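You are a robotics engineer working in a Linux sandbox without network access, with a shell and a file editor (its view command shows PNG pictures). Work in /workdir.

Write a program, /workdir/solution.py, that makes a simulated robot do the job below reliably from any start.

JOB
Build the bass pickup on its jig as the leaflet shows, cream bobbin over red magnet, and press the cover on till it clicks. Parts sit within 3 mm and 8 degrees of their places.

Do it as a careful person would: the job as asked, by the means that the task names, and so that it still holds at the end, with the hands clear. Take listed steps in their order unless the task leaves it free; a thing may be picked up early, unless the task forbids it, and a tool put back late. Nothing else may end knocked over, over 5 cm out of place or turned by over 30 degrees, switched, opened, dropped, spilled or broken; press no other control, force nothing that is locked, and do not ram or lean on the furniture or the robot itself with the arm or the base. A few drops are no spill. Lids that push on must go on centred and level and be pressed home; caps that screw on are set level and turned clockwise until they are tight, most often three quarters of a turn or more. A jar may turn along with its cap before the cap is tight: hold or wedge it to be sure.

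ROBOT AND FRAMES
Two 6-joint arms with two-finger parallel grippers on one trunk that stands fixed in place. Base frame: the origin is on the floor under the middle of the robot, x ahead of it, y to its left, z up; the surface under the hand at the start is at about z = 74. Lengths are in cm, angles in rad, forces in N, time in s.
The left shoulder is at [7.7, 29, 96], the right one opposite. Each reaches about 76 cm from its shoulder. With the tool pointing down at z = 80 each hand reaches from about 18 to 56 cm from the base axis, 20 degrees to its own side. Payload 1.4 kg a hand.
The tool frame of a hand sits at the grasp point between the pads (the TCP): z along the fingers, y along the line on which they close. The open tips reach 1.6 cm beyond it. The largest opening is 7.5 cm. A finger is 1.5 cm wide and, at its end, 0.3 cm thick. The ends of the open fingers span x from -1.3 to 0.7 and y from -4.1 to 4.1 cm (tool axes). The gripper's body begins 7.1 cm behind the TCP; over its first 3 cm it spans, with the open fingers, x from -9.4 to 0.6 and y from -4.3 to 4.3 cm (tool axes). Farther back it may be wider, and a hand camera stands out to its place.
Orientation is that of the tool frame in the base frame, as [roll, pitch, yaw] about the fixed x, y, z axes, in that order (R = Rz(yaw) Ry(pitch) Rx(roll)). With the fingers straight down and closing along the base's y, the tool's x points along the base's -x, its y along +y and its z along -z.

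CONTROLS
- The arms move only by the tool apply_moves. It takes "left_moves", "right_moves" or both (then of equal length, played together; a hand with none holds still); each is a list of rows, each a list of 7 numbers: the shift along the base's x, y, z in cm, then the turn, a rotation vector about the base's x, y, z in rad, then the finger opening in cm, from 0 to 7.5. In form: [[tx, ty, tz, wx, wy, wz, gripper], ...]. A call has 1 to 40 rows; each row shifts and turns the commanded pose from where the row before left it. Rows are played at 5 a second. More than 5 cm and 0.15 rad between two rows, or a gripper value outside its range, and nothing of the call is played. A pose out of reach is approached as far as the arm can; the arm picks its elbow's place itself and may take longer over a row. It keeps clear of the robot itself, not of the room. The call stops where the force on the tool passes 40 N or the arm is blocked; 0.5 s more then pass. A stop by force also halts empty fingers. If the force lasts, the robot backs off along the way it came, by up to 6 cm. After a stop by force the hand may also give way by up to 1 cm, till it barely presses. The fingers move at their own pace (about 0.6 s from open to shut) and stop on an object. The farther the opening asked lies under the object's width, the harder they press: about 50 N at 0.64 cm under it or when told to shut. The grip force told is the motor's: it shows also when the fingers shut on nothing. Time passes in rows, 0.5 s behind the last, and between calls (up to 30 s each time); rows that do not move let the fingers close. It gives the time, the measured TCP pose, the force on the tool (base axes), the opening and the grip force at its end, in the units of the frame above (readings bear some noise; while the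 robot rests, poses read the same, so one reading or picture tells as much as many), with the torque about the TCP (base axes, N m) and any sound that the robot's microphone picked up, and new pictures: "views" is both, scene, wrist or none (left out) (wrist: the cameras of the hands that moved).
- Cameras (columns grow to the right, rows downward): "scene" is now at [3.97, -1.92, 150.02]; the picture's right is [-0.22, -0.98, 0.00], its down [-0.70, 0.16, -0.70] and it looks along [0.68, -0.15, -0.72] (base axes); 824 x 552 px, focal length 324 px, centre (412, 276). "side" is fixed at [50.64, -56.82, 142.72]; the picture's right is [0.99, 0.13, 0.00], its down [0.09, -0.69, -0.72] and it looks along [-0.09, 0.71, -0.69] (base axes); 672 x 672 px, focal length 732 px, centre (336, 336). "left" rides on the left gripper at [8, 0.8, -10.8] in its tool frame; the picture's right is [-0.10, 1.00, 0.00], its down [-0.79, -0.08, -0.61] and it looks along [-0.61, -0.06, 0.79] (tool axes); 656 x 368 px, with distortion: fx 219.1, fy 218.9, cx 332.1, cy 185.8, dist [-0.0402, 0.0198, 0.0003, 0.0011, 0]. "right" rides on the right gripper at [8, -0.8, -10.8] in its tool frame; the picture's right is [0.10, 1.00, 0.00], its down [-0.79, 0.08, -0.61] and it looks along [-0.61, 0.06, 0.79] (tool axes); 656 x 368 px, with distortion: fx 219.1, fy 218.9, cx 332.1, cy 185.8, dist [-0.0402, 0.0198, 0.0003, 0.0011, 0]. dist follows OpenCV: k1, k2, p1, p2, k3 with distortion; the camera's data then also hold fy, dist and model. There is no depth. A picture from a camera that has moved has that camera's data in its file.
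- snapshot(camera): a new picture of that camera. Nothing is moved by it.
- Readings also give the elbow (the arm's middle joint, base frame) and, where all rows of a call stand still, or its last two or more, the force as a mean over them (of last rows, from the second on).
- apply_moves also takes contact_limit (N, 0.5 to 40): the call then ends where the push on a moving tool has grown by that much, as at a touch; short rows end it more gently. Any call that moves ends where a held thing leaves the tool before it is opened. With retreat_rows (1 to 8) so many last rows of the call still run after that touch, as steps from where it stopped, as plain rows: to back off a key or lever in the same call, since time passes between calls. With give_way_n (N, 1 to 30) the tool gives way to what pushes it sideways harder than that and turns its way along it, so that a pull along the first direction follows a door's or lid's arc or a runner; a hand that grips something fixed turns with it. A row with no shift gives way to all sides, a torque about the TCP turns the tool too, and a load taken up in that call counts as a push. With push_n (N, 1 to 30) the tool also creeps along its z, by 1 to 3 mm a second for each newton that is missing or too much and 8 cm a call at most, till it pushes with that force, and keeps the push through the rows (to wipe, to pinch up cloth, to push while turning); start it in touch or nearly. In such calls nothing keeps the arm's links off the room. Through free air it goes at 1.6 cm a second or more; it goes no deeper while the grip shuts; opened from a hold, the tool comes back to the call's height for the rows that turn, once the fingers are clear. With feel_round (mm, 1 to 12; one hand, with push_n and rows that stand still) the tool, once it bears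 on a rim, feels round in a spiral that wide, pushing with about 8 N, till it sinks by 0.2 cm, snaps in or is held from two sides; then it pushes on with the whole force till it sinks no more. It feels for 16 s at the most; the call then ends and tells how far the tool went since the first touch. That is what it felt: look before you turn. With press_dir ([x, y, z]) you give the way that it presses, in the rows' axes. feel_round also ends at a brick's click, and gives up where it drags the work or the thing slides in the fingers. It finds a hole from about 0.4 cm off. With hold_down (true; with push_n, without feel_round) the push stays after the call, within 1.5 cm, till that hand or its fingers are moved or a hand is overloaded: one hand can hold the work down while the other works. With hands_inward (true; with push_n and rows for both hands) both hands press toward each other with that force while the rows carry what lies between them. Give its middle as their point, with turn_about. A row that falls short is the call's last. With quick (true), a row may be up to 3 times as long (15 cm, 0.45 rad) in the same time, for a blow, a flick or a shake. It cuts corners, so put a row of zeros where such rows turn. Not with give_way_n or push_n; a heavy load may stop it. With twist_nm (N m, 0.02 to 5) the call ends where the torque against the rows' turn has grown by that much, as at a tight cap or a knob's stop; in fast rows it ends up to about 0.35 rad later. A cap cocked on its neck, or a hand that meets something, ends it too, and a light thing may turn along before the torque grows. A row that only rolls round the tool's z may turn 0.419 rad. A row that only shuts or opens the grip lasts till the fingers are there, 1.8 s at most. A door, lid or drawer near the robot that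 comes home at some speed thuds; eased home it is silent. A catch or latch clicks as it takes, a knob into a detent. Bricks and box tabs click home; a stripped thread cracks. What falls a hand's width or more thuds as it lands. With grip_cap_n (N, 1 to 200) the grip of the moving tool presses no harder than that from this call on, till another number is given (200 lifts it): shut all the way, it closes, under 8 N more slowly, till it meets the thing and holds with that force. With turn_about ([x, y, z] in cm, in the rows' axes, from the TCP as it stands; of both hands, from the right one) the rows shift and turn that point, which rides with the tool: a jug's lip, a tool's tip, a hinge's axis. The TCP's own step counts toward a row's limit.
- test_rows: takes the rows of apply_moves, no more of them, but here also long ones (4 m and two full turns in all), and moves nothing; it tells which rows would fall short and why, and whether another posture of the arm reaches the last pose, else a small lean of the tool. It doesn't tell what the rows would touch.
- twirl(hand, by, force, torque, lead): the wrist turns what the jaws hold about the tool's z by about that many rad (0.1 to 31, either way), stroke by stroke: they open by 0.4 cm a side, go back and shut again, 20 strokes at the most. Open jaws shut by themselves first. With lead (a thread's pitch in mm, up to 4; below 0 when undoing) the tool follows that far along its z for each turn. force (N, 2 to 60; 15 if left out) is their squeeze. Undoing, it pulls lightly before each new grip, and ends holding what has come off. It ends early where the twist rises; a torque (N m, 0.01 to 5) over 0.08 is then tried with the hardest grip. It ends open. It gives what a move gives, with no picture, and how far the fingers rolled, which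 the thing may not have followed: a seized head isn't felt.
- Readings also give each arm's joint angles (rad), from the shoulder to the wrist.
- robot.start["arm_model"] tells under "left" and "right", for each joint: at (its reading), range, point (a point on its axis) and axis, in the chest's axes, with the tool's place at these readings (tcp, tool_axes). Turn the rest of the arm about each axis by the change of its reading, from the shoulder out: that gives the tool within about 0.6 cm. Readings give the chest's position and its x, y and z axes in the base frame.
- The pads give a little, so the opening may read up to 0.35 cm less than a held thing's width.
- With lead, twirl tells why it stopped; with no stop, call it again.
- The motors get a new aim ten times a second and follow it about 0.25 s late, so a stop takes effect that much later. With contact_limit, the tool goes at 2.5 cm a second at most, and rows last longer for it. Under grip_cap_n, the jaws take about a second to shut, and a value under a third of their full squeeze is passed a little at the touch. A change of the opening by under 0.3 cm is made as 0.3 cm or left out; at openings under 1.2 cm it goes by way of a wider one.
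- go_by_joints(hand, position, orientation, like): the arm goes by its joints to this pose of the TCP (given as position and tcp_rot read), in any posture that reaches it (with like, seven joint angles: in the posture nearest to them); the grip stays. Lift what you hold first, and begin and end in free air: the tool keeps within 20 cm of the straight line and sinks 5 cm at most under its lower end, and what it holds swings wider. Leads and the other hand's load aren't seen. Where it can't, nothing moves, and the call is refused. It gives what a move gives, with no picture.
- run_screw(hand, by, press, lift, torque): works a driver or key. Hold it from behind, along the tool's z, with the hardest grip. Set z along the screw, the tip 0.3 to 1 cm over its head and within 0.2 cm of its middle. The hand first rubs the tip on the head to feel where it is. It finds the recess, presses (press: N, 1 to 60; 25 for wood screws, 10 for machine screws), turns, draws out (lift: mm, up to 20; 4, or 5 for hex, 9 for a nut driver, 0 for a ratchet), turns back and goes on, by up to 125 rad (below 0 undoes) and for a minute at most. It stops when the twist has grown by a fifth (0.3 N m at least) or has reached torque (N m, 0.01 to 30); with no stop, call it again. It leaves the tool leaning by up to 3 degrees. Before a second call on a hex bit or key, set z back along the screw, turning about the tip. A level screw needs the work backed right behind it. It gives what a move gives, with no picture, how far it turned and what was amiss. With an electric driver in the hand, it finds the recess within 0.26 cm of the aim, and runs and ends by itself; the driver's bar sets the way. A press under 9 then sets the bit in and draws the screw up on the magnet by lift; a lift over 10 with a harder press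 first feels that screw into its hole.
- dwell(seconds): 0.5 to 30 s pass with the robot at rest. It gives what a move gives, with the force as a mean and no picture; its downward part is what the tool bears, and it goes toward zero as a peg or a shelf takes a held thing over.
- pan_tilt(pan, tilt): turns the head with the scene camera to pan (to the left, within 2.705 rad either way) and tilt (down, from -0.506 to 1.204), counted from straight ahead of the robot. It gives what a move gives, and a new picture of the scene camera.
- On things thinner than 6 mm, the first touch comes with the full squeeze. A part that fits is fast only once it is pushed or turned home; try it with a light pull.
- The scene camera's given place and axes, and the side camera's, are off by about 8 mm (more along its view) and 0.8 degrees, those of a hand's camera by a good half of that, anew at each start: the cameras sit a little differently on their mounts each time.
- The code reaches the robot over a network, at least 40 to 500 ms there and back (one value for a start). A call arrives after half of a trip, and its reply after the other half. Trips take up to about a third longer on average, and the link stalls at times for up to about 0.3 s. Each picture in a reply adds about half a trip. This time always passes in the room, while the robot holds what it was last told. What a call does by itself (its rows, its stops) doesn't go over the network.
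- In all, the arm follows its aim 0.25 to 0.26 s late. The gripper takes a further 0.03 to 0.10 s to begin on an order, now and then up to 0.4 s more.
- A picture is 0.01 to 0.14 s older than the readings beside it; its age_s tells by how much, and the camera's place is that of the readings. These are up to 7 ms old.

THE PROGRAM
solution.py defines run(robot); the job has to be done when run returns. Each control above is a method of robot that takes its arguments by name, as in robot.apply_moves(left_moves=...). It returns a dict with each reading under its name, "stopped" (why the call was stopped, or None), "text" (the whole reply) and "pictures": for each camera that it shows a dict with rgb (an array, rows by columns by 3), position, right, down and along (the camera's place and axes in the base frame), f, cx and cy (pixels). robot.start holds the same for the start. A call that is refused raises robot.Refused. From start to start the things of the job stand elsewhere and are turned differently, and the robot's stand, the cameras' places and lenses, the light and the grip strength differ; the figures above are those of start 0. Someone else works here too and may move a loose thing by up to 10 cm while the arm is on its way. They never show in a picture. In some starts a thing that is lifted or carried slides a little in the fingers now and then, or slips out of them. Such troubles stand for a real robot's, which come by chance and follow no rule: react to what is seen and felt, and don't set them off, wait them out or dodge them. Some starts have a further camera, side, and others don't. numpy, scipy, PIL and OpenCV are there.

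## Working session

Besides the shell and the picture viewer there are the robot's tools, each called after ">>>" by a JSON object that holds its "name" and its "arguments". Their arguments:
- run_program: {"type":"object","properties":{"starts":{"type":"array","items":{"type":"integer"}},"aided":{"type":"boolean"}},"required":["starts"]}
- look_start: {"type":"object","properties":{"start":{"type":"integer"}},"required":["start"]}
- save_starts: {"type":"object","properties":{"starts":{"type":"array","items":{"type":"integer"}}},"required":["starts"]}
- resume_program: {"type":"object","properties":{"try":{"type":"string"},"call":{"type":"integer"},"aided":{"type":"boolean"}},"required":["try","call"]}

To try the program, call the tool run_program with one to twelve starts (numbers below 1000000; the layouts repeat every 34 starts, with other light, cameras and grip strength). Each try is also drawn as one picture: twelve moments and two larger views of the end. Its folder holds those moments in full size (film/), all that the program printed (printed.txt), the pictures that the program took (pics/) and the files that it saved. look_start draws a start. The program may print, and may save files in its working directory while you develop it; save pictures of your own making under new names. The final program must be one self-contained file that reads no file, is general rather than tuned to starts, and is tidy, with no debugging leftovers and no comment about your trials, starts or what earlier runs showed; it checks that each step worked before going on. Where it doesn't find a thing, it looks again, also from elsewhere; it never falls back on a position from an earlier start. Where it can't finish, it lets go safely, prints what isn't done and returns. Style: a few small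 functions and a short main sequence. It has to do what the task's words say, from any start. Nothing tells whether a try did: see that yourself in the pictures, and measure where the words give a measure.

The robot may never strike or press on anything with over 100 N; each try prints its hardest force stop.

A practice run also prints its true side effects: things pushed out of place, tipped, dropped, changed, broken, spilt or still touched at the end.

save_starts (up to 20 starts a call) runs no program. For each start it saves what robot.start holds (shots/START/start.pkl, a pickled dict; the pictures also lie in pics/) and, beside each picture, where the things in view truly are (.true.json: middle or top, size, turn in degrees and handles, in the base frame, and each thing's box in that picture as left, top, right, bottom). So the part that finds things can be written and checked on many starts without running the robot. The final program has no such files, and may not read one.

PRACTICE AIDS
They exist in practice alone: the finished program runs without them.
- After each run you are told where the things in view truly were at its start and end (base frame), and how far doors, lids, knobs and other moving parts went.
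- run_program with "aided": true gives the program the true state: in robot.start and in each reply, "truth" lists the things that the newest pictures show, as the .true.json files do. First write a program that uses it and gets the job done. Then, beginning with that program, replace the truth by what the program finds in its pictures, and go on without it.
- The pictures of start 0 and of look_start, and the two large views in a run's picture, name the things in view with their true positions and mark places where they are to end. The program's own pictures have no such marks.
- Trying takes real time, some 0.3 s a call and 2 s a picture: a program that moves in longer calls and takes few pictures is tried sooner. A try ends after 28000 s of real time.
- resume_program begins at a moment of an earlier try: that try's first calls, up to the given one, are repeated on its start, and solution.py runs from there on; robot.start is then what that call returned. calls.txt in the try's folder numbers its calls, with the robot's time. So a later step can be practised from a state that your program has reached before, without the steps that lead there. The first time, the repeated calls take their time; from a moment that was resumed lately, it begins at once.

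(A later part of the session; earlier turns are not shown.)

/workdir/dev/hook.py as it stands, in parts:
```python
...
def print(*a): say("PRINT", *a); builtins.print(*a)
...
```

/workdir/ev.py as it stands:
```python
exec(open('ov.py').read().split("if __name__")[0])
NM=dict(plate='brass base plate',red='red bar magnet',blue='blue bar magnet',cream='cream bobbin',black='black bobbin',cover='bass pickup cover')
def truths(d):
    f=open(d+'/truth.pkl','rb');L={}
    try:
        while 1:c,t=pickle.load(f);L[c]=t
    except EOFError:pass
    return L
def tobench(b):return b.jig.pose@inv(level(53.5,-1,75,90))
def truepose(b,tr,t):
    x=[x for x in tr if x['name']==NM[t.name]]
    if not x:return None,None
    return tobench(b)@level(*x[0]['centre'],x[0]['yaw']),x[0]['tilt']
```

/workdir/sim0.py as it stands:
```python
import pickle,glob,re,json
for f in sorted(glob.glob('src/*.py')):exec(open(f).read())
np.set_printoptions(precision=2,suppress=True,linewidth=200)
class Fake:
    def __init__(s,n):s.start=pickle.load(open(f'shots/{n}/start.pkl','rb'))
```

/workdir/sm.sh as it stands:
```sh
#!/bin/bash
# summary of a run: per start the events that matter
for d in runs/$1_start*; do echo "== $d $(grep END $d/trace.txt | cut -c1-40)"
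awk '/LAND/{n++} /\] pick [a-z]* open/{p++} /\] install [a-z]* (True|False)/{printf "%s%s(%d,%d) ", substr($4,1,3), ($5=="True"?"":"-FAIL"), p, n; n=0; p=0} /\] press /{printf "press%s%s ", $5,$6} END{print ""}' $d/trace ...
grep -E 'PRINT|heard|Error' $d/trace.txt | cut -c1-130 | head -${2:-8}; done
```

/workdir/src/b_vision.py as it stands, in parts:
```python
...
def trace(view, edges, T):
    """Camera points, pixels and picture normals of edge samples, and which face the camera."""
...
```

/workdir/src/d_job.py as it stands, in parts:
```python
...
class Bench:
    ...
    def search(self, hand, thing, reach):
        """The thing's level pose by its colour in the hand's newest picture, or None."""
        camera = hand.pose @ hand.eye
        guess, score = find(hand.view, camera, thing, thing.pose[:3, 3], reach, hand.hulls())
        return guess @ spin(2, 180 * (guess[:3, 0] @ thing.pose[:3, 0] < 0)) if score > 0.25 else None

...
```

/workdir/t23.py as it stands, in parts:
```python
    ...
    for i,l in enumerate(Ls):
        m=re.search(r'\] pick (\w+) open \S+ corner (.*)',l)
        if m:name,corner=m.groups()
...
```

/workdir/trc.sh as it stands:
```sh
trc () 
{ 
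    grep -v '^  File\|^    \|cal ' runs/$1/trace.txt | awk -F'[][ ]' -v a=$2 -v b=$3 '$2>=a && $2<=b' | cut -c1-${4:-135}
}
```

```bash
cd /workdir && ./sm.sh 018 1; . ./trc.sh; grep -n "install pole" runs/018_start21/trace.txt | head; trc 018_start21 190 260 170
```

```text
== runs/018_start1 [426 1227s] END cpu 47 pics {'left': 63,
pla(1,1) red(3,2) blu(2,1) cre(1,2) bla(1,2) pol(1,2) pol(1,1) pol(1,2) pol(1,3) pol(1,1) pol(1,1) pol(1,3) pol(1,10) cov(1,5) press(True,[-0.2, 
[18 63s] PRINT plate: it is not where it was seen
== runs/018_start12 [341 936s] END cpu 38 pics {'left': 14, 
pla(1,1) red(2,1) blu(2,1) cre(1,1) bla(1,2) pol(1,1) pol(1,2) pol(1,1) pol(1,3) pol(1,1) pol-FAIL(1,10) 
[319 883s] PRINT pole: it is not where it was seen
== runs/018_start16 [461 1339s] END cpu 51 pics {'left': 14,
pla(1,2) red(2,1) blu(2,1) cre(1,2) bla(1,1) pol(1,3) pol(2,11) pol(1,7) pol(1,9) pol(2,19) pol-FAIL(1,1) 
[458 1330s] PRINT pole: stopped in row 2 (right hand): the held thing left the tool; the commanded pose is now the measured one
== runs/018_start18 [428 1130s] END cpu 46 pics {'left': 29,
pla(1,1) red(2,1) blu(2,2) cre(1,2) bla(1,2) pol(1,3) pol(1,1) pol(1,3) pol(1,7) pol(1,4) pol-FAIL(1,10) 
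[392 1055s] PRINT pole: it is not where it was seen
== runs/018_start2 [351 874s] END cpu 37 pics {'left': 31, 
pla(1,1) red(2,1) blu(2,2) cre(1,1) bla(1,1) pol(1,1) pol(1,1) pol(1,1) pol(1,2) pol(1,1) pol(1,1) pol(1,1) pol(1,2) cov(1,2) press(True,[0.2, 
[347 865s]   ! apply_moves None heard: snap
== runs/018_start21 [303 782s] END cpu 34 pics {'left': 16, 
pla(1,2) red(2,1) blu(2,2) cre(1,5) bla(1,2) pol(1,2) pol-FAIL(1,10) 
[281 736s] PRINT pole: it is not where it was seen
== runs/018_start4 [311 763s] END cpu 56 pics {'left': 28, 
pla(2,1) red(2,1) blu-FAIL(12,0) 
[18 61s] PRINT plate: it is not where it was seen
== runs/018_start5 [176 459s] END cpu 21 pics {'left': 21, 
pla(1,1) red(2,1) blu(3,1) cre(1,1) 
[172 448s] PRINT black: stopped in row 3 (left hand): the force on the tool passed its limit at 40 N (the readings are from after 
== runs/018_start6 [268 663s] END cpu 50 pics {'left': 67, 
pla(1,1) red(2,2) blu-FAIL(12,0) 
[98 265s] PRINT blue: stopped in row 5 (left hand): the held thing left the tool; the commanded pose is now the measured one
== runs/018_start9 [317 819s] END cpu 38 pics {'left': 15, 
pla(1,1) red(2,1) blu(2,1) cre(1,1) bla(1,2) pol(1,1) pol(1,1) pol(1,1) pol(1,1) pol-FAIL(1,10) 
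[18 59s] PRINT plate: it is not where it was seen
98:[218 559s] install pole True
164:[301 777s] install pole False
[192 494s]   release [0.06 0.04 0.09] [0.11 0.05 0.12] [0.34 0.19 3.19] sag [  1.   4. -33.  18.  -4.  -6.]
[195 499s]   r black 0.57#4(0.00) [0.74/380 dh 0.18] d 0.60/0.1 OFF[ 0.05  0.03 -0.02 -0.06 -0.02  0.  ]
[195 499s] install black True
[195 499s] plan pole right True tilt 30 yaw 25 at [0.   0.   0.35] q [ 17.  32. 115.  -1.  88.  -9.]
[196 503s]   r pole 0.45#0 [0.66/494 dh 0.34] d 0.04/0.1 at[ 46.82 -18.11  75.51] 25 0
[199 510s]   r pole 0.46#0 [0.62/482 dh 0.14] d 0.02/0.1 at[ 46.8  -18.11  75.51] 25 0
[203 519s]   r pole* 0.50#0 [0.64/492 dh 0.13] d 0.09/0.5 
[203 519s] pick pole open 0.78 corner [-0.11 -0.02  0.37]
[210 541s]   LAND [0.67/392 dh 0.08] 0.07/-0.01 0.15/-0.12 0.12/0.02 0.05/0.11 from [ 0.05 -0.02  1.74] to [ 0.15  0.04  1.2   0.28 -0.35  0.26] F6.2
[214 553s]   LAND [0.62/393 dh 0.08] 0.10/0.07 0.17/-0.07 0.03/-0.17 from [-0.05  0.    1.43] to [-0.16 -0.08  0.47 -0.06  0.43  0.2 ] F0.6
[217 558s]   release [ 0.08  0.01 -0.12] [ 0.11  0.02 -0.13] [0.27 0.05 2.91] sag [ -2.   6. -33.  20.  -5.  -6.]
[218 559s]   r pole 0.49#0 [0.63/391 dh 0.22] d 0.66/0.9 OFF[-0.02 -0.01 -0.17  0.24 -0.4  -0.  ]
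[218 559s] install pole True
[218 559s] plan pole right True tilt 30 yaw 25 at [0.   0.   0.35] q [ 22.  34. 111.   1.  91.  -5.]
[219 562s]   r pole 0.42#0 [0.64/495 dh 0.23] d 0.06/0.1 at[ 46.81 -14.33  75.51] 25 0
[221 566s]   r pole 0.42#0 [0.63/479 dh 0.12] d 0.03/0.1 at[ 46.8  -14.37  75.51] 25 0
[224 572s]   r pole* 0.20#0 [0.63/494 dh 0.13] d 0.00/0.0 
[224 572s]   r pole* 0.45#3(0.20)  d 1.82/0.6 
[224 572s] pick pole open 0.78 corner [-1.2  -0.01 -0.89]
[225 575s]   r pole* 0.60#1(0.47) [0.60/430 dh 0.24] d 0.52/0.4 
[227 581s]   r pole* 0.69#1(0.50) [0.58/441 dh 0.19] d 0.62/5.3 
[230 590s]   LAND [0.55/440 dh 0.14] 0.20/0.07 0.45/0.58 0.16/0.17 0.07/0.12 from [0.06 0.03 1.76] to [ 0.09  0.06  1.75  0.49 -0.35  0.2 ] F8.2
[235 605s]   LAND [0.58/446 dh 0.14] 0.21/0.23 0.11/0.10 0.17/0.15 0.11/0.12 from [ 0.1  -0.02  1.72] to [ 0.12 -0.01  1.72  0.24 -0.39 -0.13] F11.1
[241 623s]   LAND [0.61/443 dh 0.18] 0.19/0.09 0.08/0.12 0.31/0.11 0.23/0.13 from [-0.17 -0.17  1.7 ] to [-0.02 -0.11  1.72  0.32 -0.16  0.1 ] F11.4
[246 638s]   LAND [0.61/441 dh 0.14] 0.62/0.23 0.34/0.09 0.25/0.08 0.09/0.10 from [-0.07  0.04  1.71] to [ 0.01  0.06  1.73  0.43 -0.44  0.18] F11.5
[250 650s]   LAND [0.61/438 dh 0.15] 0.22/0.22 0.10/0.15 0.04/0.08 from [-0.17  0.04  1.71] to [-0.06  0.11  1.72  0.42 -0.47  0.12] F15.7
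[256 668s]   LAND [0.62/440 dh 0.13] 0.13/0.13 0.16/0.10 0.35/0.07 0.14/0.10 from [-0.16 -0.1   1.67] to [-0.05 -0.05  1.69  0.23 -0.11  0.04] F15.2
[259 677s]   LAND [0.58/440 dh 0.14] 0.11/0.19 0.04/0.11 from [0.12 0.12 1.7 ] to [ 0.18  0.15  1.7   0.66 -0.48  0.14] F16.1
```

```bash
cd /workdir && cat ov.py; for s in 12 18 9 16; do echo == $s; grep -E "pick pole|pole\* " runs/018_start$s/trace.txt | cut -c1-120 | head -24; done
```

```text
# ov.py zoom crop cols run:start call... : overlay of logged looks (negative call: no overlay)
import sys,os
exec(open('sim0.py').read())
from PIL import Image
def fits(d):
    L=[];f=open(d+'/fits.pkl','rb')
    try:
        while 1:L.append(pickle.load(f))
    except EOFError:pass
    for s in L:s['dir']=d
    return L
def pic(s,side=None,k=None):
    p=sorted(glob.glob(f"{s['dir']}/pics/*_{side or s['side']}.png"))[k or s['pic']]
    j=json.load(open(p[:-3]+'json'));j['rgb']=np.array(Image.open(p).convert('RGB'));return View(j)
B0=Fake(0)
def rebuild(s,when='after'):
    b=Bench(B0);x=s[when];H=b.hands[s['side']=='right']
    H.bias=x['bias'];H.q=x['q'];H.bias_cov=x.get('bias_cov',H.bias_cov*0+np.diag(np.r_[BACKLASH,.03,.03,.03])**2);H.predict()
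    H.eye=x['eye'];H.opening=x['opening'];H.view=pic(s)
    for t,(n,k,p,h,st) in zip(b.things,x['things']):t.pose,t.fixed=p,st;t.holder=h and b.hands[h=='right']
    return b,H,b.things[s['thing']]
def draw(b,H,th,z=1,crop=None,gain=1):
    v=H.view;im=cv2.resize(np.clip(v.image*gain,0,255).astype(np.uint8)[...,::-1],None,fx=z,fy=z,interpolation=cv2.INTER_CUBIC)
    for t in th:
        P,uv,_,ok=trace(v,visible(t,H.sees(t)@t.pose,b.hulls(H,t)),H.sees(t)@t.pose)
        for u in uv[ok]:cv2.circle(im,tuple(np.round(((u+.5)*z-.5)*16).astype(int)),12,(0,255,0) if t is not th[-1] else (255,0,255),-1,cv2.LINE_AA,4)
    if crop:x0,y0,x1,y1=[int(c*z) for c in crop];im=im[y0:y1,x0:x1]
    return im.copy()
def sheet(ims,cols,out='m0.png'):
    while len(ims)%cols:ims.append(0*ims[0])
    cv2.imwrite(out,np.vstack([np.hstack(ims[i:i+cols]) for i in range(0,len(ims),cols)]))
if __name__=='__main__':
    z=float(sys.argv[1]);crop=None if sys.argv[2]=='-' else list(map(int,sys.argv[2].split(',')));ims=[]
    for a in sys.argv[4:]:
        if not a.lstrip('-').isdigit():d='runs/'+a.replace(':','_start');L=fits(d);continue
        S=[x for x in L if x['call']==abs(int(a))];b,H,t=rebuild(S[-1]);t=b.things[max(x['thing'] for x in S)]
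        im=draw(b,H,[x for x in b.things if x.fixed and x is not t]+[t] if int(a)>0 else [],z,crop);cv2.putText(im,a,(3,14),0,.5,(0,255,0),1);ims.append(im)
    sheet(ims,int(sys.argv[3]))
== 12
[171 464s]   r pole* 0.57#0 [0.68/487 dh 0.10] d 0.07/0.3 
[171 464s] pick pole open 0.79 corner [-0.06 -0.01  0.23]
[189 512s]   r pole* 0.38#0 [0.70/490 dh 0.12] d 0.12/0.6 
[189 512s] pick pole open 0.79 corner [-0.05 -0.03  0.34]
[208 562s]   r pole* 0.55#1(0.28) [0.68/500 dh 0.09] d 0.49/1.2 
[208 562s] pick pole open 0.79 corner [-0.37 -0.02  0.17]
[225 606s]   r pole* 0.40#0 [0.67/513 dh 0.11] d 0.11/0.6 
[225 606s] pick pole open 0.79 corner [ 0.   -0.05  0.33]
[233 632s]   r pole* 0.55#1(0.42) [0.63/452 dh 0.02] d 0.52/2.3 
[254 690s]   r pole* 0.46#0 [0.61/513 dh 0.15] d 0.11/0.3 
[254 690s] pick pole open 0.79 corner [-0.1  -0.01  0.33]
[270 731s]   r pole* 0.44#0 [0.59/506 dh 0.13] d 0.11/0.4 
[270 731s] pick pole open 0.79 corner [ 0.08 -0.    0.28]
== 18
[185 481s]   r pole* 0.47#0 [0.65/491 dh 0.09] d 0.08/0.3 
[185 481s] pick pole open 0.79 corner [-0.11  0.    0.25]
[186 484s]   r pole* 0.42#0 [0.73/386 dh 0.46] d 0.02/0.0 
[189 494s]   r pole* 0.44#0 [0.70/395 dh 0.03] d 0.00/0.0 
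[211 550s]   r pole* 0.24#0 [0.65/491 dh 0.11] d 0.00/0.0 
[211 550s]   r pole* 0.24#0  d 0.00/0.0 
[211 550s] pick pole open 0.79 corner [-0.02  0.    0.38]
[212 554s]   r pole* 0.44#1(0.30) [0.69/428 dh 0.25] d 0.21/1.3 
[229 595s]   r pole* 0.41#0 [0.65/502 dh 0.10] d 0.15/0.0 
[229 595s] pick pole open 0.77 corner [-0.15  0.03  0.32]
[240 629s]   r pole* 0.42#0 [0.64/453 dh 0.05] d 0.01/0.0 
[254 661s]   r pole* 0.36#0 [0.65/517 dh 0.18] d 0.13/0.2 
[254 661s] pick pole open 0.77 corner [-0.01 -0.01  0.27]
[257 670s]   r pole* 0.44#0 [0.60/470 dh 0.15] d 0.01/0.0 
[270 710s]   r pole* 0.39#0 [0.61/458 dh 0.04] d 0.01/0.0 
[275 726s]   r pole* 0.38#0 [0.61/468 dh 0.08] d 0.01/0.0 
[304 803s]   r pole* 0.34#0 [0.60/516 dh 0.09] d 0.07/0.4 
[304 803s] pick pole open 0.77 corner [ 0.05 -0.04  0.31]
[305 806s]   r pole* 0.43#0 [0.59/450 dh 0.28] d 0.01/0.0 
[308 816s]   r pole* 0.44#0 [0.59/444 dh 0.08] d 0.01/0.0 
[310 823s]   r pole* 0.44#0 [0.61/445 dh 0.02] d 0.00/0.0 
[313 832s]   r pole* 0.45#0 [0.60/436 dh 0.08] d 0.01/0.0 
[316 842s]   r pole* 0.42#0 [0.61/446 dh 0.09] d 0.01/0.0 
[335 888s]   r pole* 0.36#0 [0.53/508 dh 0.15] d 0.06/0.1 
== 9
[181 467s]   r pole* 0.46#0 [0.51/486 dh 0.16] d 0.08/0.0 
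[181 467s] pick pole open 0.78 corner [-0.04  0.03  0.35]
[182 471s]   r pole* 0.28#0 [0.62/365 dh 0.37] d 0.00/0.0 
[182 471s]   r pole* 0.28#0  d 0.00/0.0 
[184 477s]   r pole* 0.38#0 [0.60/376 dh 0.20] d 0.02/0.1 
[185 481s]   r pole* 0.38#0 [0.60/374 dh 0.02] d 0.01/0.1 
[196 504s]   r pole* 0.25#0 [0.53/490 dh 0.14] d 0.00/0.0 
[196 504s]   r pole* 0.24#0  d 0.00/0.0 
[196 504s] pick pole open 0.78 corner [ 0.12 -0.    0.39]
[197 507s]   r pole* 0.42#1(0.29) [0.56/427 dh 0.28] d 0.34/3.2 
[212 542s]   r pole* 0.40#0 [0.54/504 dh 0.11] d 0.13/1.0 
[212 542s] pick pole open 0.79 corner [-0.09 -0.01  0.31]
[213 546s]   r pole* 0.34#0 [0.56/470 dh 0.32] d 0.03/0.1 
[215 552s]   r pole* 0.43#0 [0.54/428 dh 0.17] d 0.00/0.0 
[216 555s]   r pole* 0.43#0 [0.54/428 dh 0.02] d 0.01/0.0 
[217 558s]   r pole* 0.40#0 [0.55/428 dh 0.01] d 0.01/0.0 
[228 580s]   r pole* 0.20#0 [0.54/509 dh 0.15] d 0.00/0.0 
[228 580s]   r pole* 0.20#0  d 0.00/0.0 
[228 580s] pick pole open 0.78 corner [ 0.1 -0.   0.4]
[229 584s]   r pole* 0.33#1(0.18) [0.52/479 dh 0.18] d 0.00/0.0 
[231 590s]   r pole* 0.41#1(0.25) [0.50/448 dh 0.22] d 0.25/2.6 
[232 593s]   r pole* 0.40#0 [0.50/447 dh 0.03] d 0.01/0.0 
[245 621s]   r pole* 0.19#0 [0.52/505 dh 0.16] d 0.00/0.0 
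[245 621s]   r pole* 0.19#0  d 0.00/0.0 
== 16
[173 478s]   r pole* 0.52#0 [0.70/486 dh 0.09] d 0.15/0.3 
[173 478s] pick pole open 0.77 corner [-0.08  0.01  0.29]
[174 482s]   r pole* 0.41#0 [0.79/381 dh 0.28] d 0.01/0.1 
[176 489s]   r pole* 0.43#0 [0.76/383 dh 0.26] d 0.01/0.1 
[178 496s]   r pole* 0.44#0 [0.75/384 dh 0.03] d 0.02/0.0 
[196 543s]   r pole* 0.37#0 [0.70/488 dh 0.09] d 0.12/0.4 
[196 543s] pick pole open 0.81 corner [0.02 0.   0.33]
[215 605s]   r pole* 0.44#0 [0.73/405 dh 0.03] d 0.02/0.1 
[245 690s]   r pole* 0.52#0 [0.68/463 dh 0.07] d 0.10/0.4 
[245 690s] pick pole open 0.81 corner [-0.01  0.    0.29]
[261 731s]   r pole* 0.45#0 [0.68/499 dh 0.12] d 0.13/0.9 
[261 731s] pick pole open 0.79 corner [-0.06 -0.04  0.26]
[302 855s]   r pole* 0.35#0 [0.67/512 dh 0.14] d 0.10/0.3 
[302 855s] pick pole open 0.77 corner [-0.07 -0.01  0.2 ]
[319 911s]   r pole* 0.41#0 [0.63/451 dh 0.02] d 0.02/0.0 
[352 1007s]   r pole* 0.41#0 [0.62/512 dh 0.17] d 0.17/0.6 
[352 1007s] pick pole open 0.79 corner [-0.04  0.05  0.26]
[353 1011s]   r pole* 0.43#0 [0.63/460 dh 0.13] d 0.01/0.0 
[401 1156s]   r pole* 0.49#0 [0.65/513 dh 0.10] d 0.07/0.5 
[401 1156s] pick pole open 0.79 corner [-0.12 -0.03  0.35]
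[449 1302s]   r pole* 0.32#0 [0.57/506 dh 0.18] d 0.00/0.0 
[449 1302s] pick pole open 0.76 corner [0.04 0.   0.38]
[450 1306s]   r pole* 0.40#1(0.18) [0.56/480 dh 0.16] d 0.30/1.5 
[453 1315s]   r pole* 0.41#0 [0.57/446 dh 0.05] d 0.01/0.1 
```

```bash
cd /workdir && python3 ov.py 4 270,170,390,280 4 018:21 -203 -224 224 -225 018:9 -181 -228 -245 -232 018:12 -208 208 -233 233
```

```text
(no output)
```

View /workdir/m0.png

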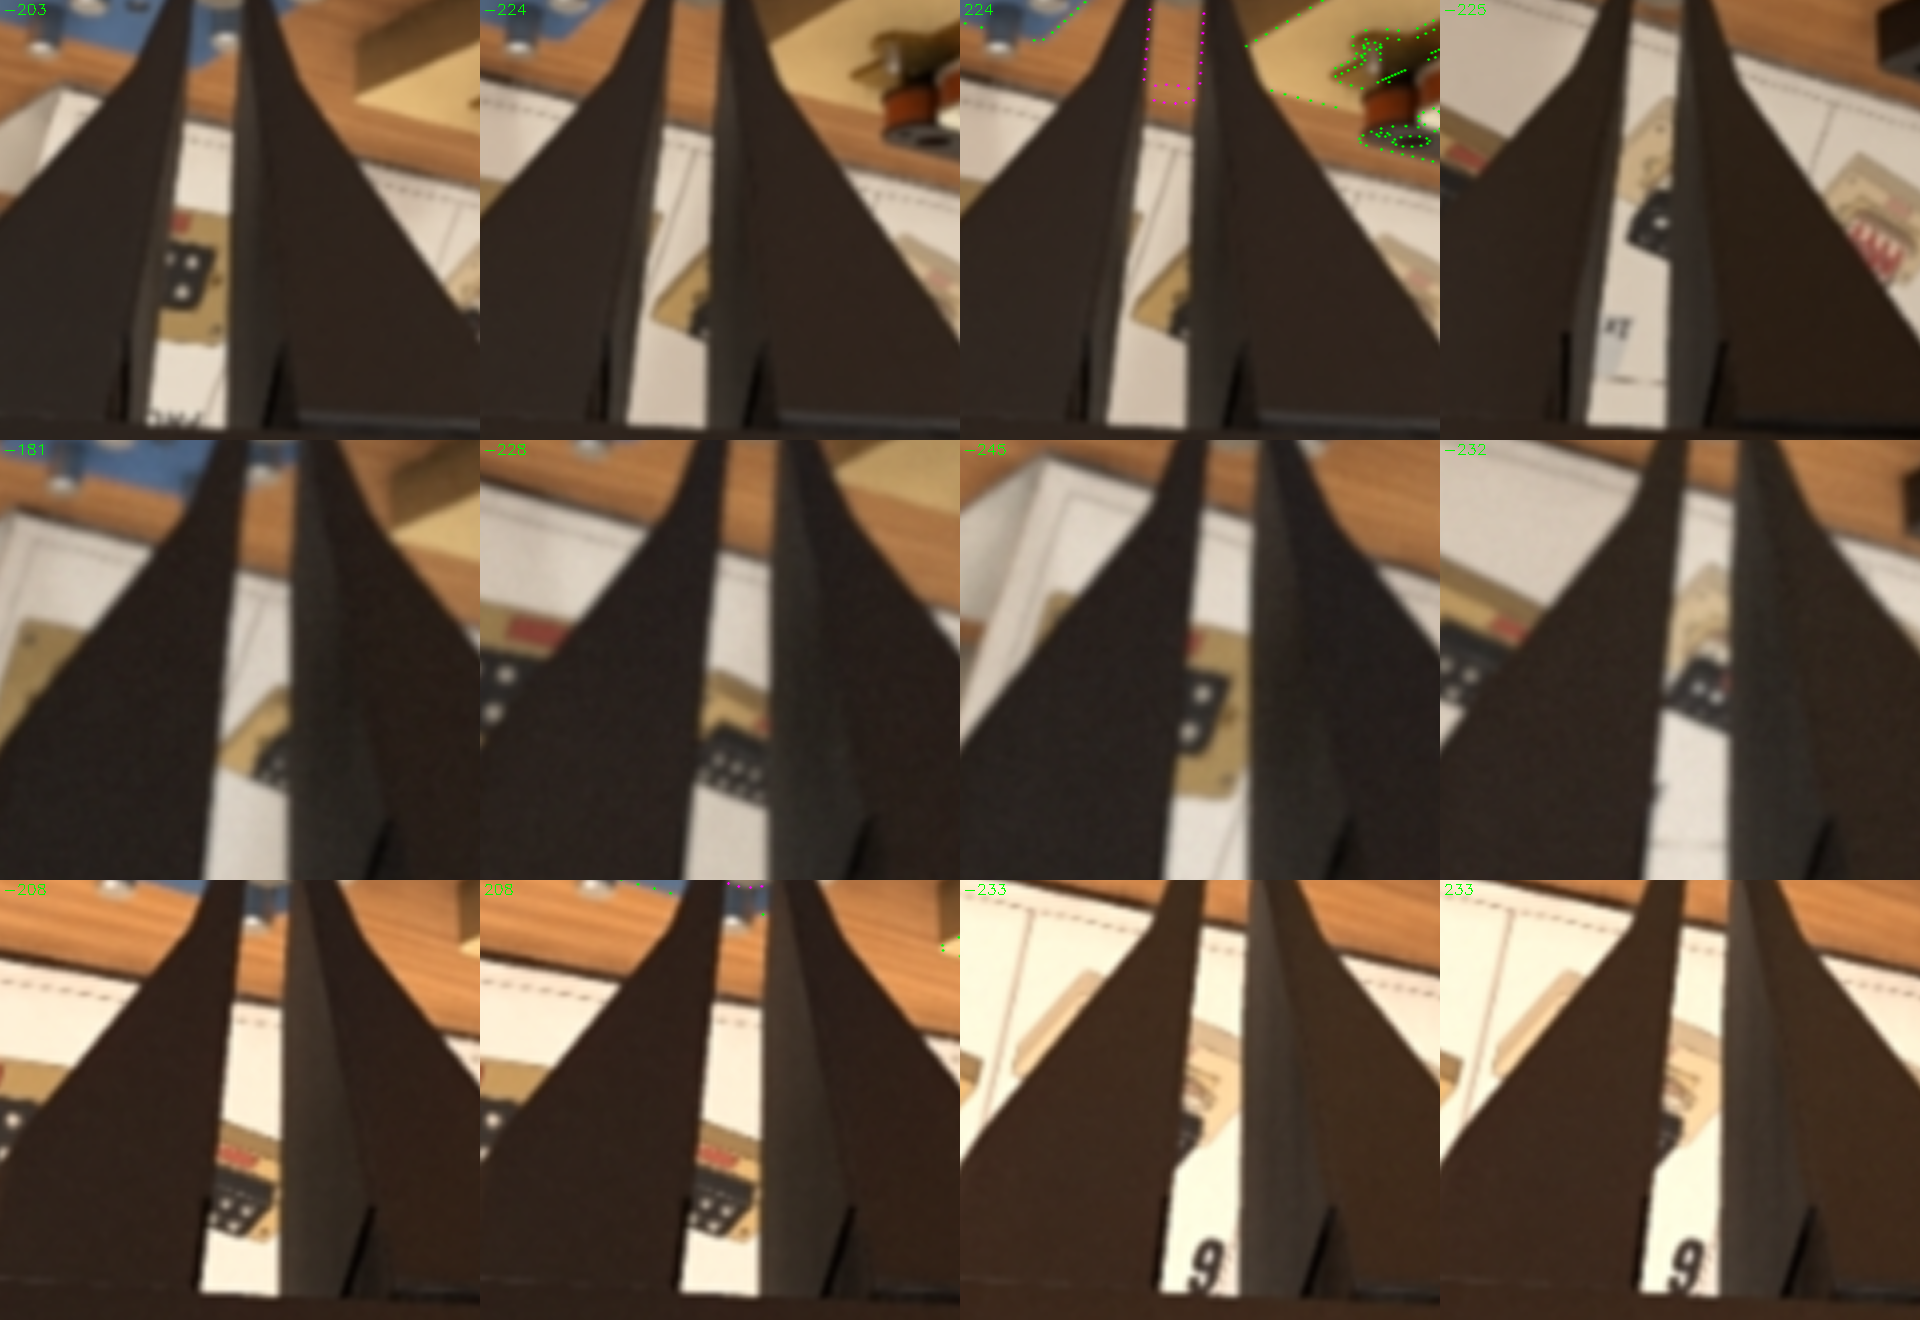

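```bash
cd /workdir && python3 ov.py 6 290,125,370,190 4 018:21 -203 203 -224 -225 018:9 -181 -228 228 -245 018:12 -208 208 -233 233
```

```text
(no output)
```

View /workdir/m0.png

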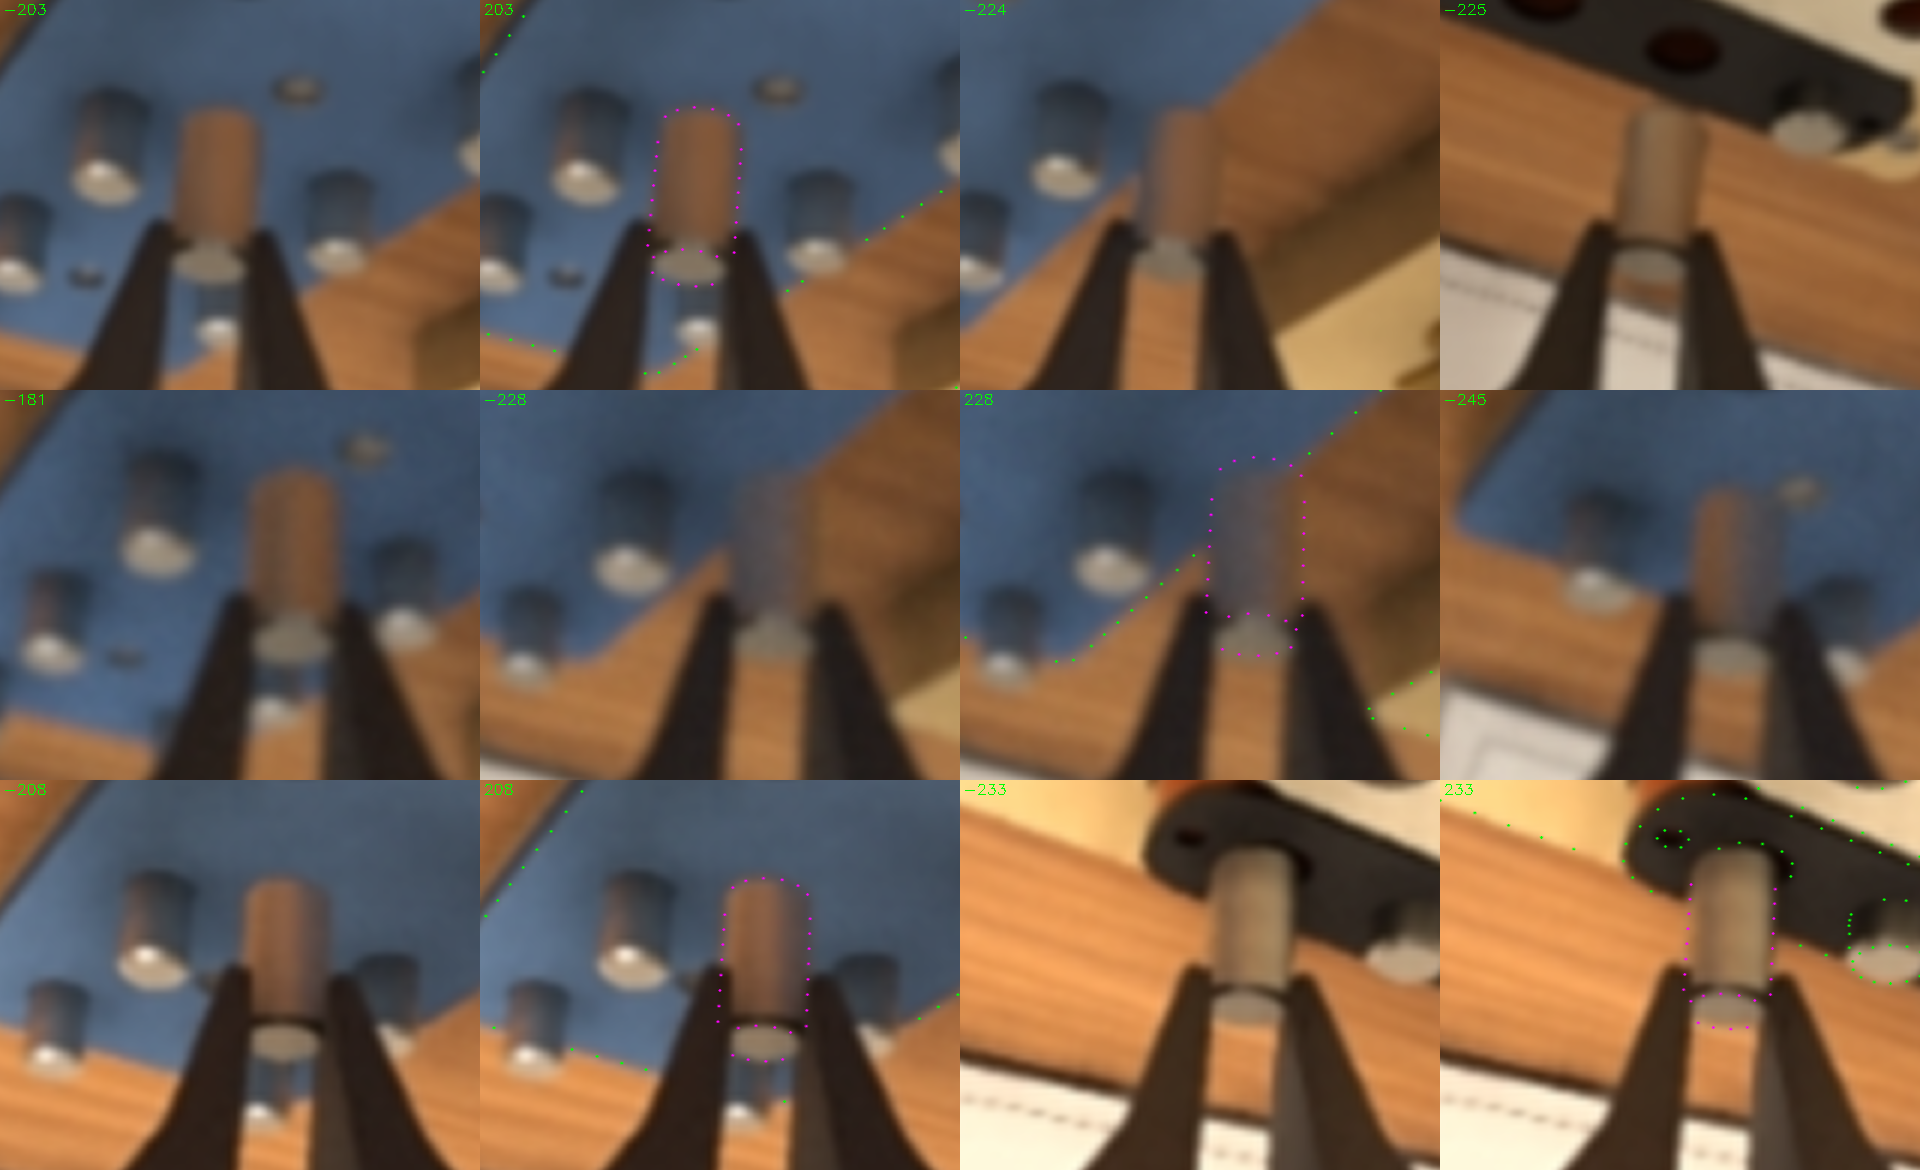

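```bash
cd /workdir && cat t19.py; python3 t19.py 018:12 200 240 | cut -c1-150; python3 t19.py 018:12 268 300 | cut -c1-150
```

```text
exec(open('ev.py').read())
d='runs/'+sys.argv[1].replace(':','_start');L=fits(d);T=truths(d);lo,hi=int(sys.argv[2]),int(sys.argv[3])
last={}
for s in L:
    if lo<=s['call']<=hi and s['thing']>2:last[s['call'],s['thing']]=s
for (c,k),s in last.items():
    x=s['after'];b=Bench(B0);H=b.hands[s['side']=='right'];H.bias=x['bias'];H.q=x['q'];H.predict()
    n,kind,p,h,fx=x['things'][k]
    if fx or c not in T:continue
    P=level(53.5,-1,75,90)@inv(x['things'][0][2])@(H.pose@p if h else p)
    tr=[t for t in T[c] if t['name']==NM.get(n,'pole piece')]
    if not tr:continue
    t=min(tr,key=lambda t:norm(t['centre']-P[:3,3]))
    print(c,n+'*'*bool(h),'true',t['centre'],'t',t['tilt'],t['foot_top_z'],'err',P[:3,3]-t['centre'],'est tilt %.1f'%tilt(P),'yaw err %.0f'%((heading(P)-t['yaw']+90)%180-90))
202 pole true [54.5, -0.1, 77.7] t 0 [76.8, 78.6] err [ 0.17  0.06 -0.09] est tilt 0.5 yaw err -65
203 pole true [52.2, -17.9, 75.5] t 0 [74.6, 76.4] err [-0.05 -0.04  0.01] est tilt 0.1 yaw err -65
205 pole true [52.2, -17.9, 75.5] t 0 [74.6, 76.4] err [-0.08 -0.02  0.02] est tilt 0.2 yaw err -65
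208 pole* true [52.3, -17.9, 78.0] t 0 [77.1, 78.9] err [ 0.19  0.08 -0.08] est tilt 1.3 yaw err -65
209 pole* true [54.5, -2.2, 81.8] t 2 [80.8, 82.7] err [ 0.2   0.1  -0.05] est tilt 0.6 yaw err -65
211 pole* true [54.3, -1.9, 79.3] t 1 [78.4, 80.3] err [0.22 0.04 0.03] est tilt 0.1 yaw err -65
212 pole* true [54.4, -2.0, 79.4] t 1 [78.5, 80.4] err [0.25 0.11 0.04] est tilt 0.1 yaw err -65
213 pole* true [54.6, -2.0, 79.4] t 2 [78.5, 80.3] err [0.2  0.11 0.01] est tilt 0.3 yaw err -65
214 pole* true [54.4, -2.1, 79.4] t 1 [78.5, 80.3] err [0.22 0.03 0.01] est tilt 0.1 yaw err -64
219 pole true [54.5, -2.0, 77.7] t 0 [76.8, 78.6] err [ 0.18  0.01 -0.05] est tilt 0.7 yaw err -65
220 pole true [52.2, -14.1, 75.5] t 0 [74.6, 76.4] err [-0.06 -0.06  0.02] est tilt 0.1 yaw err -65
222 pole true [52.2, -14.1, 75.5] t 0 [74.6, 76.4] err [-0.06 -0.07  0.03] est tilt 0.1 yaw err -65
225 pole* true [52.4, -14.0, 78.0] t 2 [77.1, 78.9] err [-0.04 -0.09  0.12] est tilt 0.9 yaw err -63
226 pole* true [55.0, -3.8, 82.2] t 2 [81.3, 83.1] err [ 0.07 -0.05  0.15] est tilt 1.0 yaw err -62
228 pole* true [54.5, -3.7, 79.2] t 1 [78.3, 80.1] err [0.   0.   0.13] est tilt 0.3 yaw err -63
229 pole* true [54.7, -3.8, 79.4] t 1 [78.5, 80.3] err [ 0.02 -0.05  0.13] est tilt 0.3 yaw err -62
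230 pole* true [54.7, -3.9, 79.1] t 1 [78.2, 80.0] err [-0.04 -0.05  0.17] est tilt 0.3 yaw err -62
232 pole* true [54.7, -3.8, 79.2] t 1 [78.3, 80.1] err [-0.04 -0.04  0.14] est tilt 0.0 yaw err -62
233 pole* true [54.7, -4.1, 78.9] t 1 [78.0, 79.9] err [ 0.34  0.16 -0.09] est tilt 2.6 yaw err -62
234 pole* true [54.5, -4.1, 79.7] t 2 [78.8, 80.7] err [ 0.33  0.11 -0.08] est tilt 0.3 yaw err -62
235 pole* true [54.3, -4.0, 79.6] t 2 [78.7, 80.5] err [ 0.35  0.15 -0.12] est tilt 0.2 yaw err -62
237 pole* true [54.2, -4.0, 79.5] t 2 [78.6, 80.4] err [ 0.38  0.16 -0.15] est tilt 0.1 yaw err -62
238 pole* true [54.3, -4.3, 79.4] t 2 [78.5, 80.4] err [ 0.33  0.16 -0.09] est tilt 0.1 yaw err -62
239 pole* true [54.3, -4.2, 79.5] t 2 [78.6, 80.4] err [ 0.4   0.13 -0.12] est tilt 0.2 yaw err -62
240 pole* true [54.1, -4.2, 79.3] t 2 [78.4, 80.2] err [ 0.32  0.14 -0.13] est tilt 0.4 yaw err -62
270 pole* true [55.9, -14.0, 77.9] t 0 [77.0, 78.8] err [ 0.04 -0.12  0.1 ] est tilt 0.6 yaw err -65
271 pole* true [52.6, 0.3, 82.3] t 1 [81.4, 83.2] err [-0.01 -0.06  0.17] est tilt 1.0 yaw err -64
273 pole* true [52.3, 0.2, 79.1] t 0 [78.1, 80.0] err [-0.09 -0.06  0.11] est tilt 0.1 yaw err -65
274 pole* true [52.5, 0.1, 79.4] t 1 [78.5, 80.3] err [-0.06 -0.04  0.14] est tilt 0.2 yaw err -65
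275 pole* true [52.5, -0.1, 79.1] t 0 [78.2, 80.0] err [-0.07 -0.02  0.16] est tilt 0.1 yaw err -65
276 pole* true [52.5, 0.0, 79.3] t 0 [78.4, 80.2] err [-0.03  0.02  0.2 ] est tilt 0.1 yaw err -65
278 pole* true [52.4, 0.2, 79.2] t 0 [78.3, 80.1] err [-0.05 -0.07  0.18] est tilt 0.2 yaw err -65
279 pole* true [52.4, -0.1, 79.1] t 0 [78.2, 80.0] err [-0.02 -0.02  0.14] est tilt 0.2 yaw err -65
280 pole* true [52.6, 0.1, 79.3] t 0 [78.4, 80.2] err [-0.03 -0.08  0.15] est tilt 0.1 yaw err -64
281 pole* true [52.6, 0.0, 79.1] t 0 [78.2, 80.0] err [-0.09 -0.03  0.17] est tilt 0.1 yaw err -64
283 pole* true [52.4, -0.1, 79.1] t 0 [78.2, 80.0] err [ 0.01 -0.02  0.14] est tilt 0.4 yaw err -64
284 pole* true [52.4, 0.0, 79.2] t 0 [78.3, 80.1] err [-0.02 -0.    0.16] est tilt 0.1 yaw err -64
285 pole* true [52.5, 0.1, 79.3] t 0 [78.4, 80.2] err [ 0.01 -0.03  0.15] est tilt 0.2 yaw err -64
286 pole* true [52.5, -0.1, 79.0] t 1 [78.1, 79.9] err [-0.01  0.01  0.13] est tilt 0.3 yaw err -64
288 pole* true [52.6, 0.0, 79.5] t 0 [78.6, 80.4] err [-0.03 -0.    0.14] est tilt 0.2 yaw err -64
290 pole* true [52.5, 0.0, 79.2] t 0 [78.3, 80.1] err [-0.07 -0.04  0.12] est tilt 0.1 yaw err -64
292 pole* true [52.8, 0.2, 79.3] t 0 [78.4, 80.2] err [ 0.01 -0.08  0.11] est tilt 0.2 yaw err -63
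293 pole* true [52.6, 0.0, 79.1] t 0 [78.2, 80.0] err [-0.06 -0.01  0.15] est tilt 0.2 yaw err -64
294 pole* true [52.7, 0.0, 79.2] t 0 [78.3, 80.1] err [ 0.01 -0.05  0.17] est tilt 0.2 yaw err -64
296 pole* true [52.5, -0.1, 79.2] t 0 [78.3, 80.1] err [-0.   -0.    0.13] est tilt 0.1 yaw err -63
297 pole* true [52.6, 0.0, 79.4] t 0 [78.5, 80.3] err [-0.03 -0.01  0.15] est tilt 0.0 yaw err -64
298 pole* true [52.4, 0.0, 79.2] t 0 [78.3, 80.1] err [-0.06 -0.08  0.15] est tilt 0.3 yaw err -63
299 pole* true [52.4, 0.0, 79.0] t 0 [78.1, 79.9] err [ 0.01 -0.02  0.18] est tilt 0.1 yaw err -63
```

```bash
cd /workdir && . ./trc.sh; trc 018_start12 268 320 170 | grep -v "release"
```

```text
[270 731s]   r pole* 0.44#0 [0.59/506 dh 0.13] d 0.11/0.4 
[270 731s] pick pole open 0.79 corner [ 0.08 -0.    0.28]
[277 754s]   LAND [0.55/429 dh 0.13] 0.05/-0.14 0.08/0.15 0.11/-0.10 0.05/0.12 from [0.05 0.03 1.72] to [ 0.39  0.18  1.28  0.66 -0.93  0.11] F4.9
[282 770s]   LAND [0.65/430 dh 0.08] 0.08/0.09 0.12/-0.14 0.11/0.08 0.06/-0.10 from [0.03 0.01 1.5 ] to [ 0.26  0.15  1.3   0.43 -0.55  0.11] F4.6
[287 787s]   LAND [0.64/432 dh 0.04] 0.05/-0.07 0.08/-0.00 0.09/0.07 0.02/-0.26 from [ 0.   -0.06  1.35] to [ 0.2  -0.    1.27  0.01 -0.64  0.37] F5.9
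[289 793s]   LAND [0.64/430 dh 0.06] 0.02/0.28 from [0.07 0.02 1.87] to [ 0.31  0.15  1.29  0.61 -0.58  0.2 ] F5.4
[291 800s]   LAND [0.64/430 dh 0.08] 0.01/0.02 from [-0.06 -0.02  1.55] to [ 0.13  0.07  1.29  0.18 -0.35  0.2 ] F5.0
[295 813s]   LAND [0.65/435 dh 0.06] 0.18/0.11 0.17/-0.13 0.03/-0.01 from [ 0.22 -0.03  1.59] to [ 0.51  0.03  1.28  0.21 -0.52  0.13] F4.2
[300 829s]   LAND [0.54/416 dh 0.02] 0.08/0.00 0.10/0.16 0.11/-0.03 0.07/-0.19 from [-0.09 -0.01  1.41] to [-0.23 -0.12  0.37 -0.2   0.37  0.47] F0.2
[303 839s]   LAND [0.61/435 dh 0.05] 0.08/-0.16 0.06/0.02 from [0.17 0.03 1.65] to [ 0.5   0.19  1.29  0.68 -0.69  0.08] F5.1
[307 852s]   LAND [0.58/430 dh 0.07] 0.16/0.15 0.14/0.10 0.09/-0.24 from [0.22 0.08 1.33] to [ 0.47  0.13  1.27  0.29 -0.62  0.34] F6.5
[311 865s]   LAND [0.61/433 dh 0.07] 0.15/0.12 0.14/0.07 0.10/0.04 from [-0.18  0.16  1.63] to [ 0.1   0.33  1.3   0.43 -0.64 -0.02] F5.9
[318 881s] put_aside pole None
[318 881s] plan pole right True tilt 30 yaw 25 at [0.   0.   0.35] q [ 45.  37. 108.   7.  99.  20.]
[319 883s]   r pole 0.32#0 [0.66/448 dh 0.11] d 0.00/0.0 at[35.97  0.46 75.03] 25 0
[319 883s] pick MISHAP it is not where it was seen
[319 883s] PRINT pole: it is not where it was seen
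[320 886s] plan pole right True tilt 30 yaw 25 at [0.   0.   0.35] q [ 45.  37. 108.   7.  99.  20.]
```

```bash
cd /workdir && cat ev.py | head -30; cat > t24.py <<'E'
import re,glob,sys,numpy as np
import matplotlib; matplotlib.use('Agg'); import matplotlib.pyplot as plt
rows=[]
for d in sorted(glob.glob(f'runs/{sys.argv[1]}_start*')):
    cur=None;k=0
    for l in open(d+'/trace.txt'):
        m=re.search(r'\] pick (\w+) open',l)
        if m:cur=m.group(1);k+=1
        m=re.search(r'\[(\d+) .*LAND.* from \[(.*?)\] to \[(.*?)\] F(.*)',l)
        if m and cur=='pole':rows.append([int(d.split('start')[1]),int(m.group(1)),*map(float,m.group(2).split()),*map(float,m.group(3).split()[:3])])
R=np.array(rows);c,s=np.cos(np.radians(25)),np.sin(np.radians(25))
rot=lambda v:np.c_[c*v[:,0]+s*v[:,1],-s*v[:,0]+c*v[:,1]]
A,B=rot(R[:,2:4]),rot(R[:,5:7]);ok=R[:,7]<0.9;good=R[:,7]<1.45
fig,ax=plt.subplots(1,3,figsize=(18,6))
for a,P in zip(ax,(A,B,B-A)):
    a.plot(*P[~ok&good].T,'rx');a.plot(*P[ok].T,'go',alpha=.5);a.set_xlim(-.5,.6);a.set_ylim(-.4,.4);a.grid();a.set_aspect(1)
plt.tight_layout();plt.savefig('m0.png',dpi=80);print(len(R),ok.sum(),good.sum())
E
python3 t24.py 018
```

```text
exec(open('ov.py').read().split("if __name__")[0])
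NM=dict(plate='brass base plate',red='red bar magnet',blue='blue bar magnet',cream='cream bobbin',black='black bobbin',cover='bass pickup cover')
def truths(d):
    f=open(d+'/truth.pkl','rb');L={}
    try:
        while 1:c,t=pickle.load(f);L[c]=t
    except EOFError:pass
    return L
def tobench(b):return b.jig.pose@inv(level(53.5,-1,75,90))
def truepose(b,tr,t):
    x=[x for x in tr if x['name']==NM[t.name]]
    if not x:return None,None
    return tobench(b)@level(*x[0]['centre'],x[0]['yaw']),x[0]['tilt']Traceback (most recent call last):
  File "/workdir/t24.py", line 2, in <module>
    import matplotlib; matplotlib.use('Agg'); import matplotlib.pyplot as plt
    ^^^^^^^^^^^^^^^^^
ModuleNotFoundError: No module named 'matplotlib'
```

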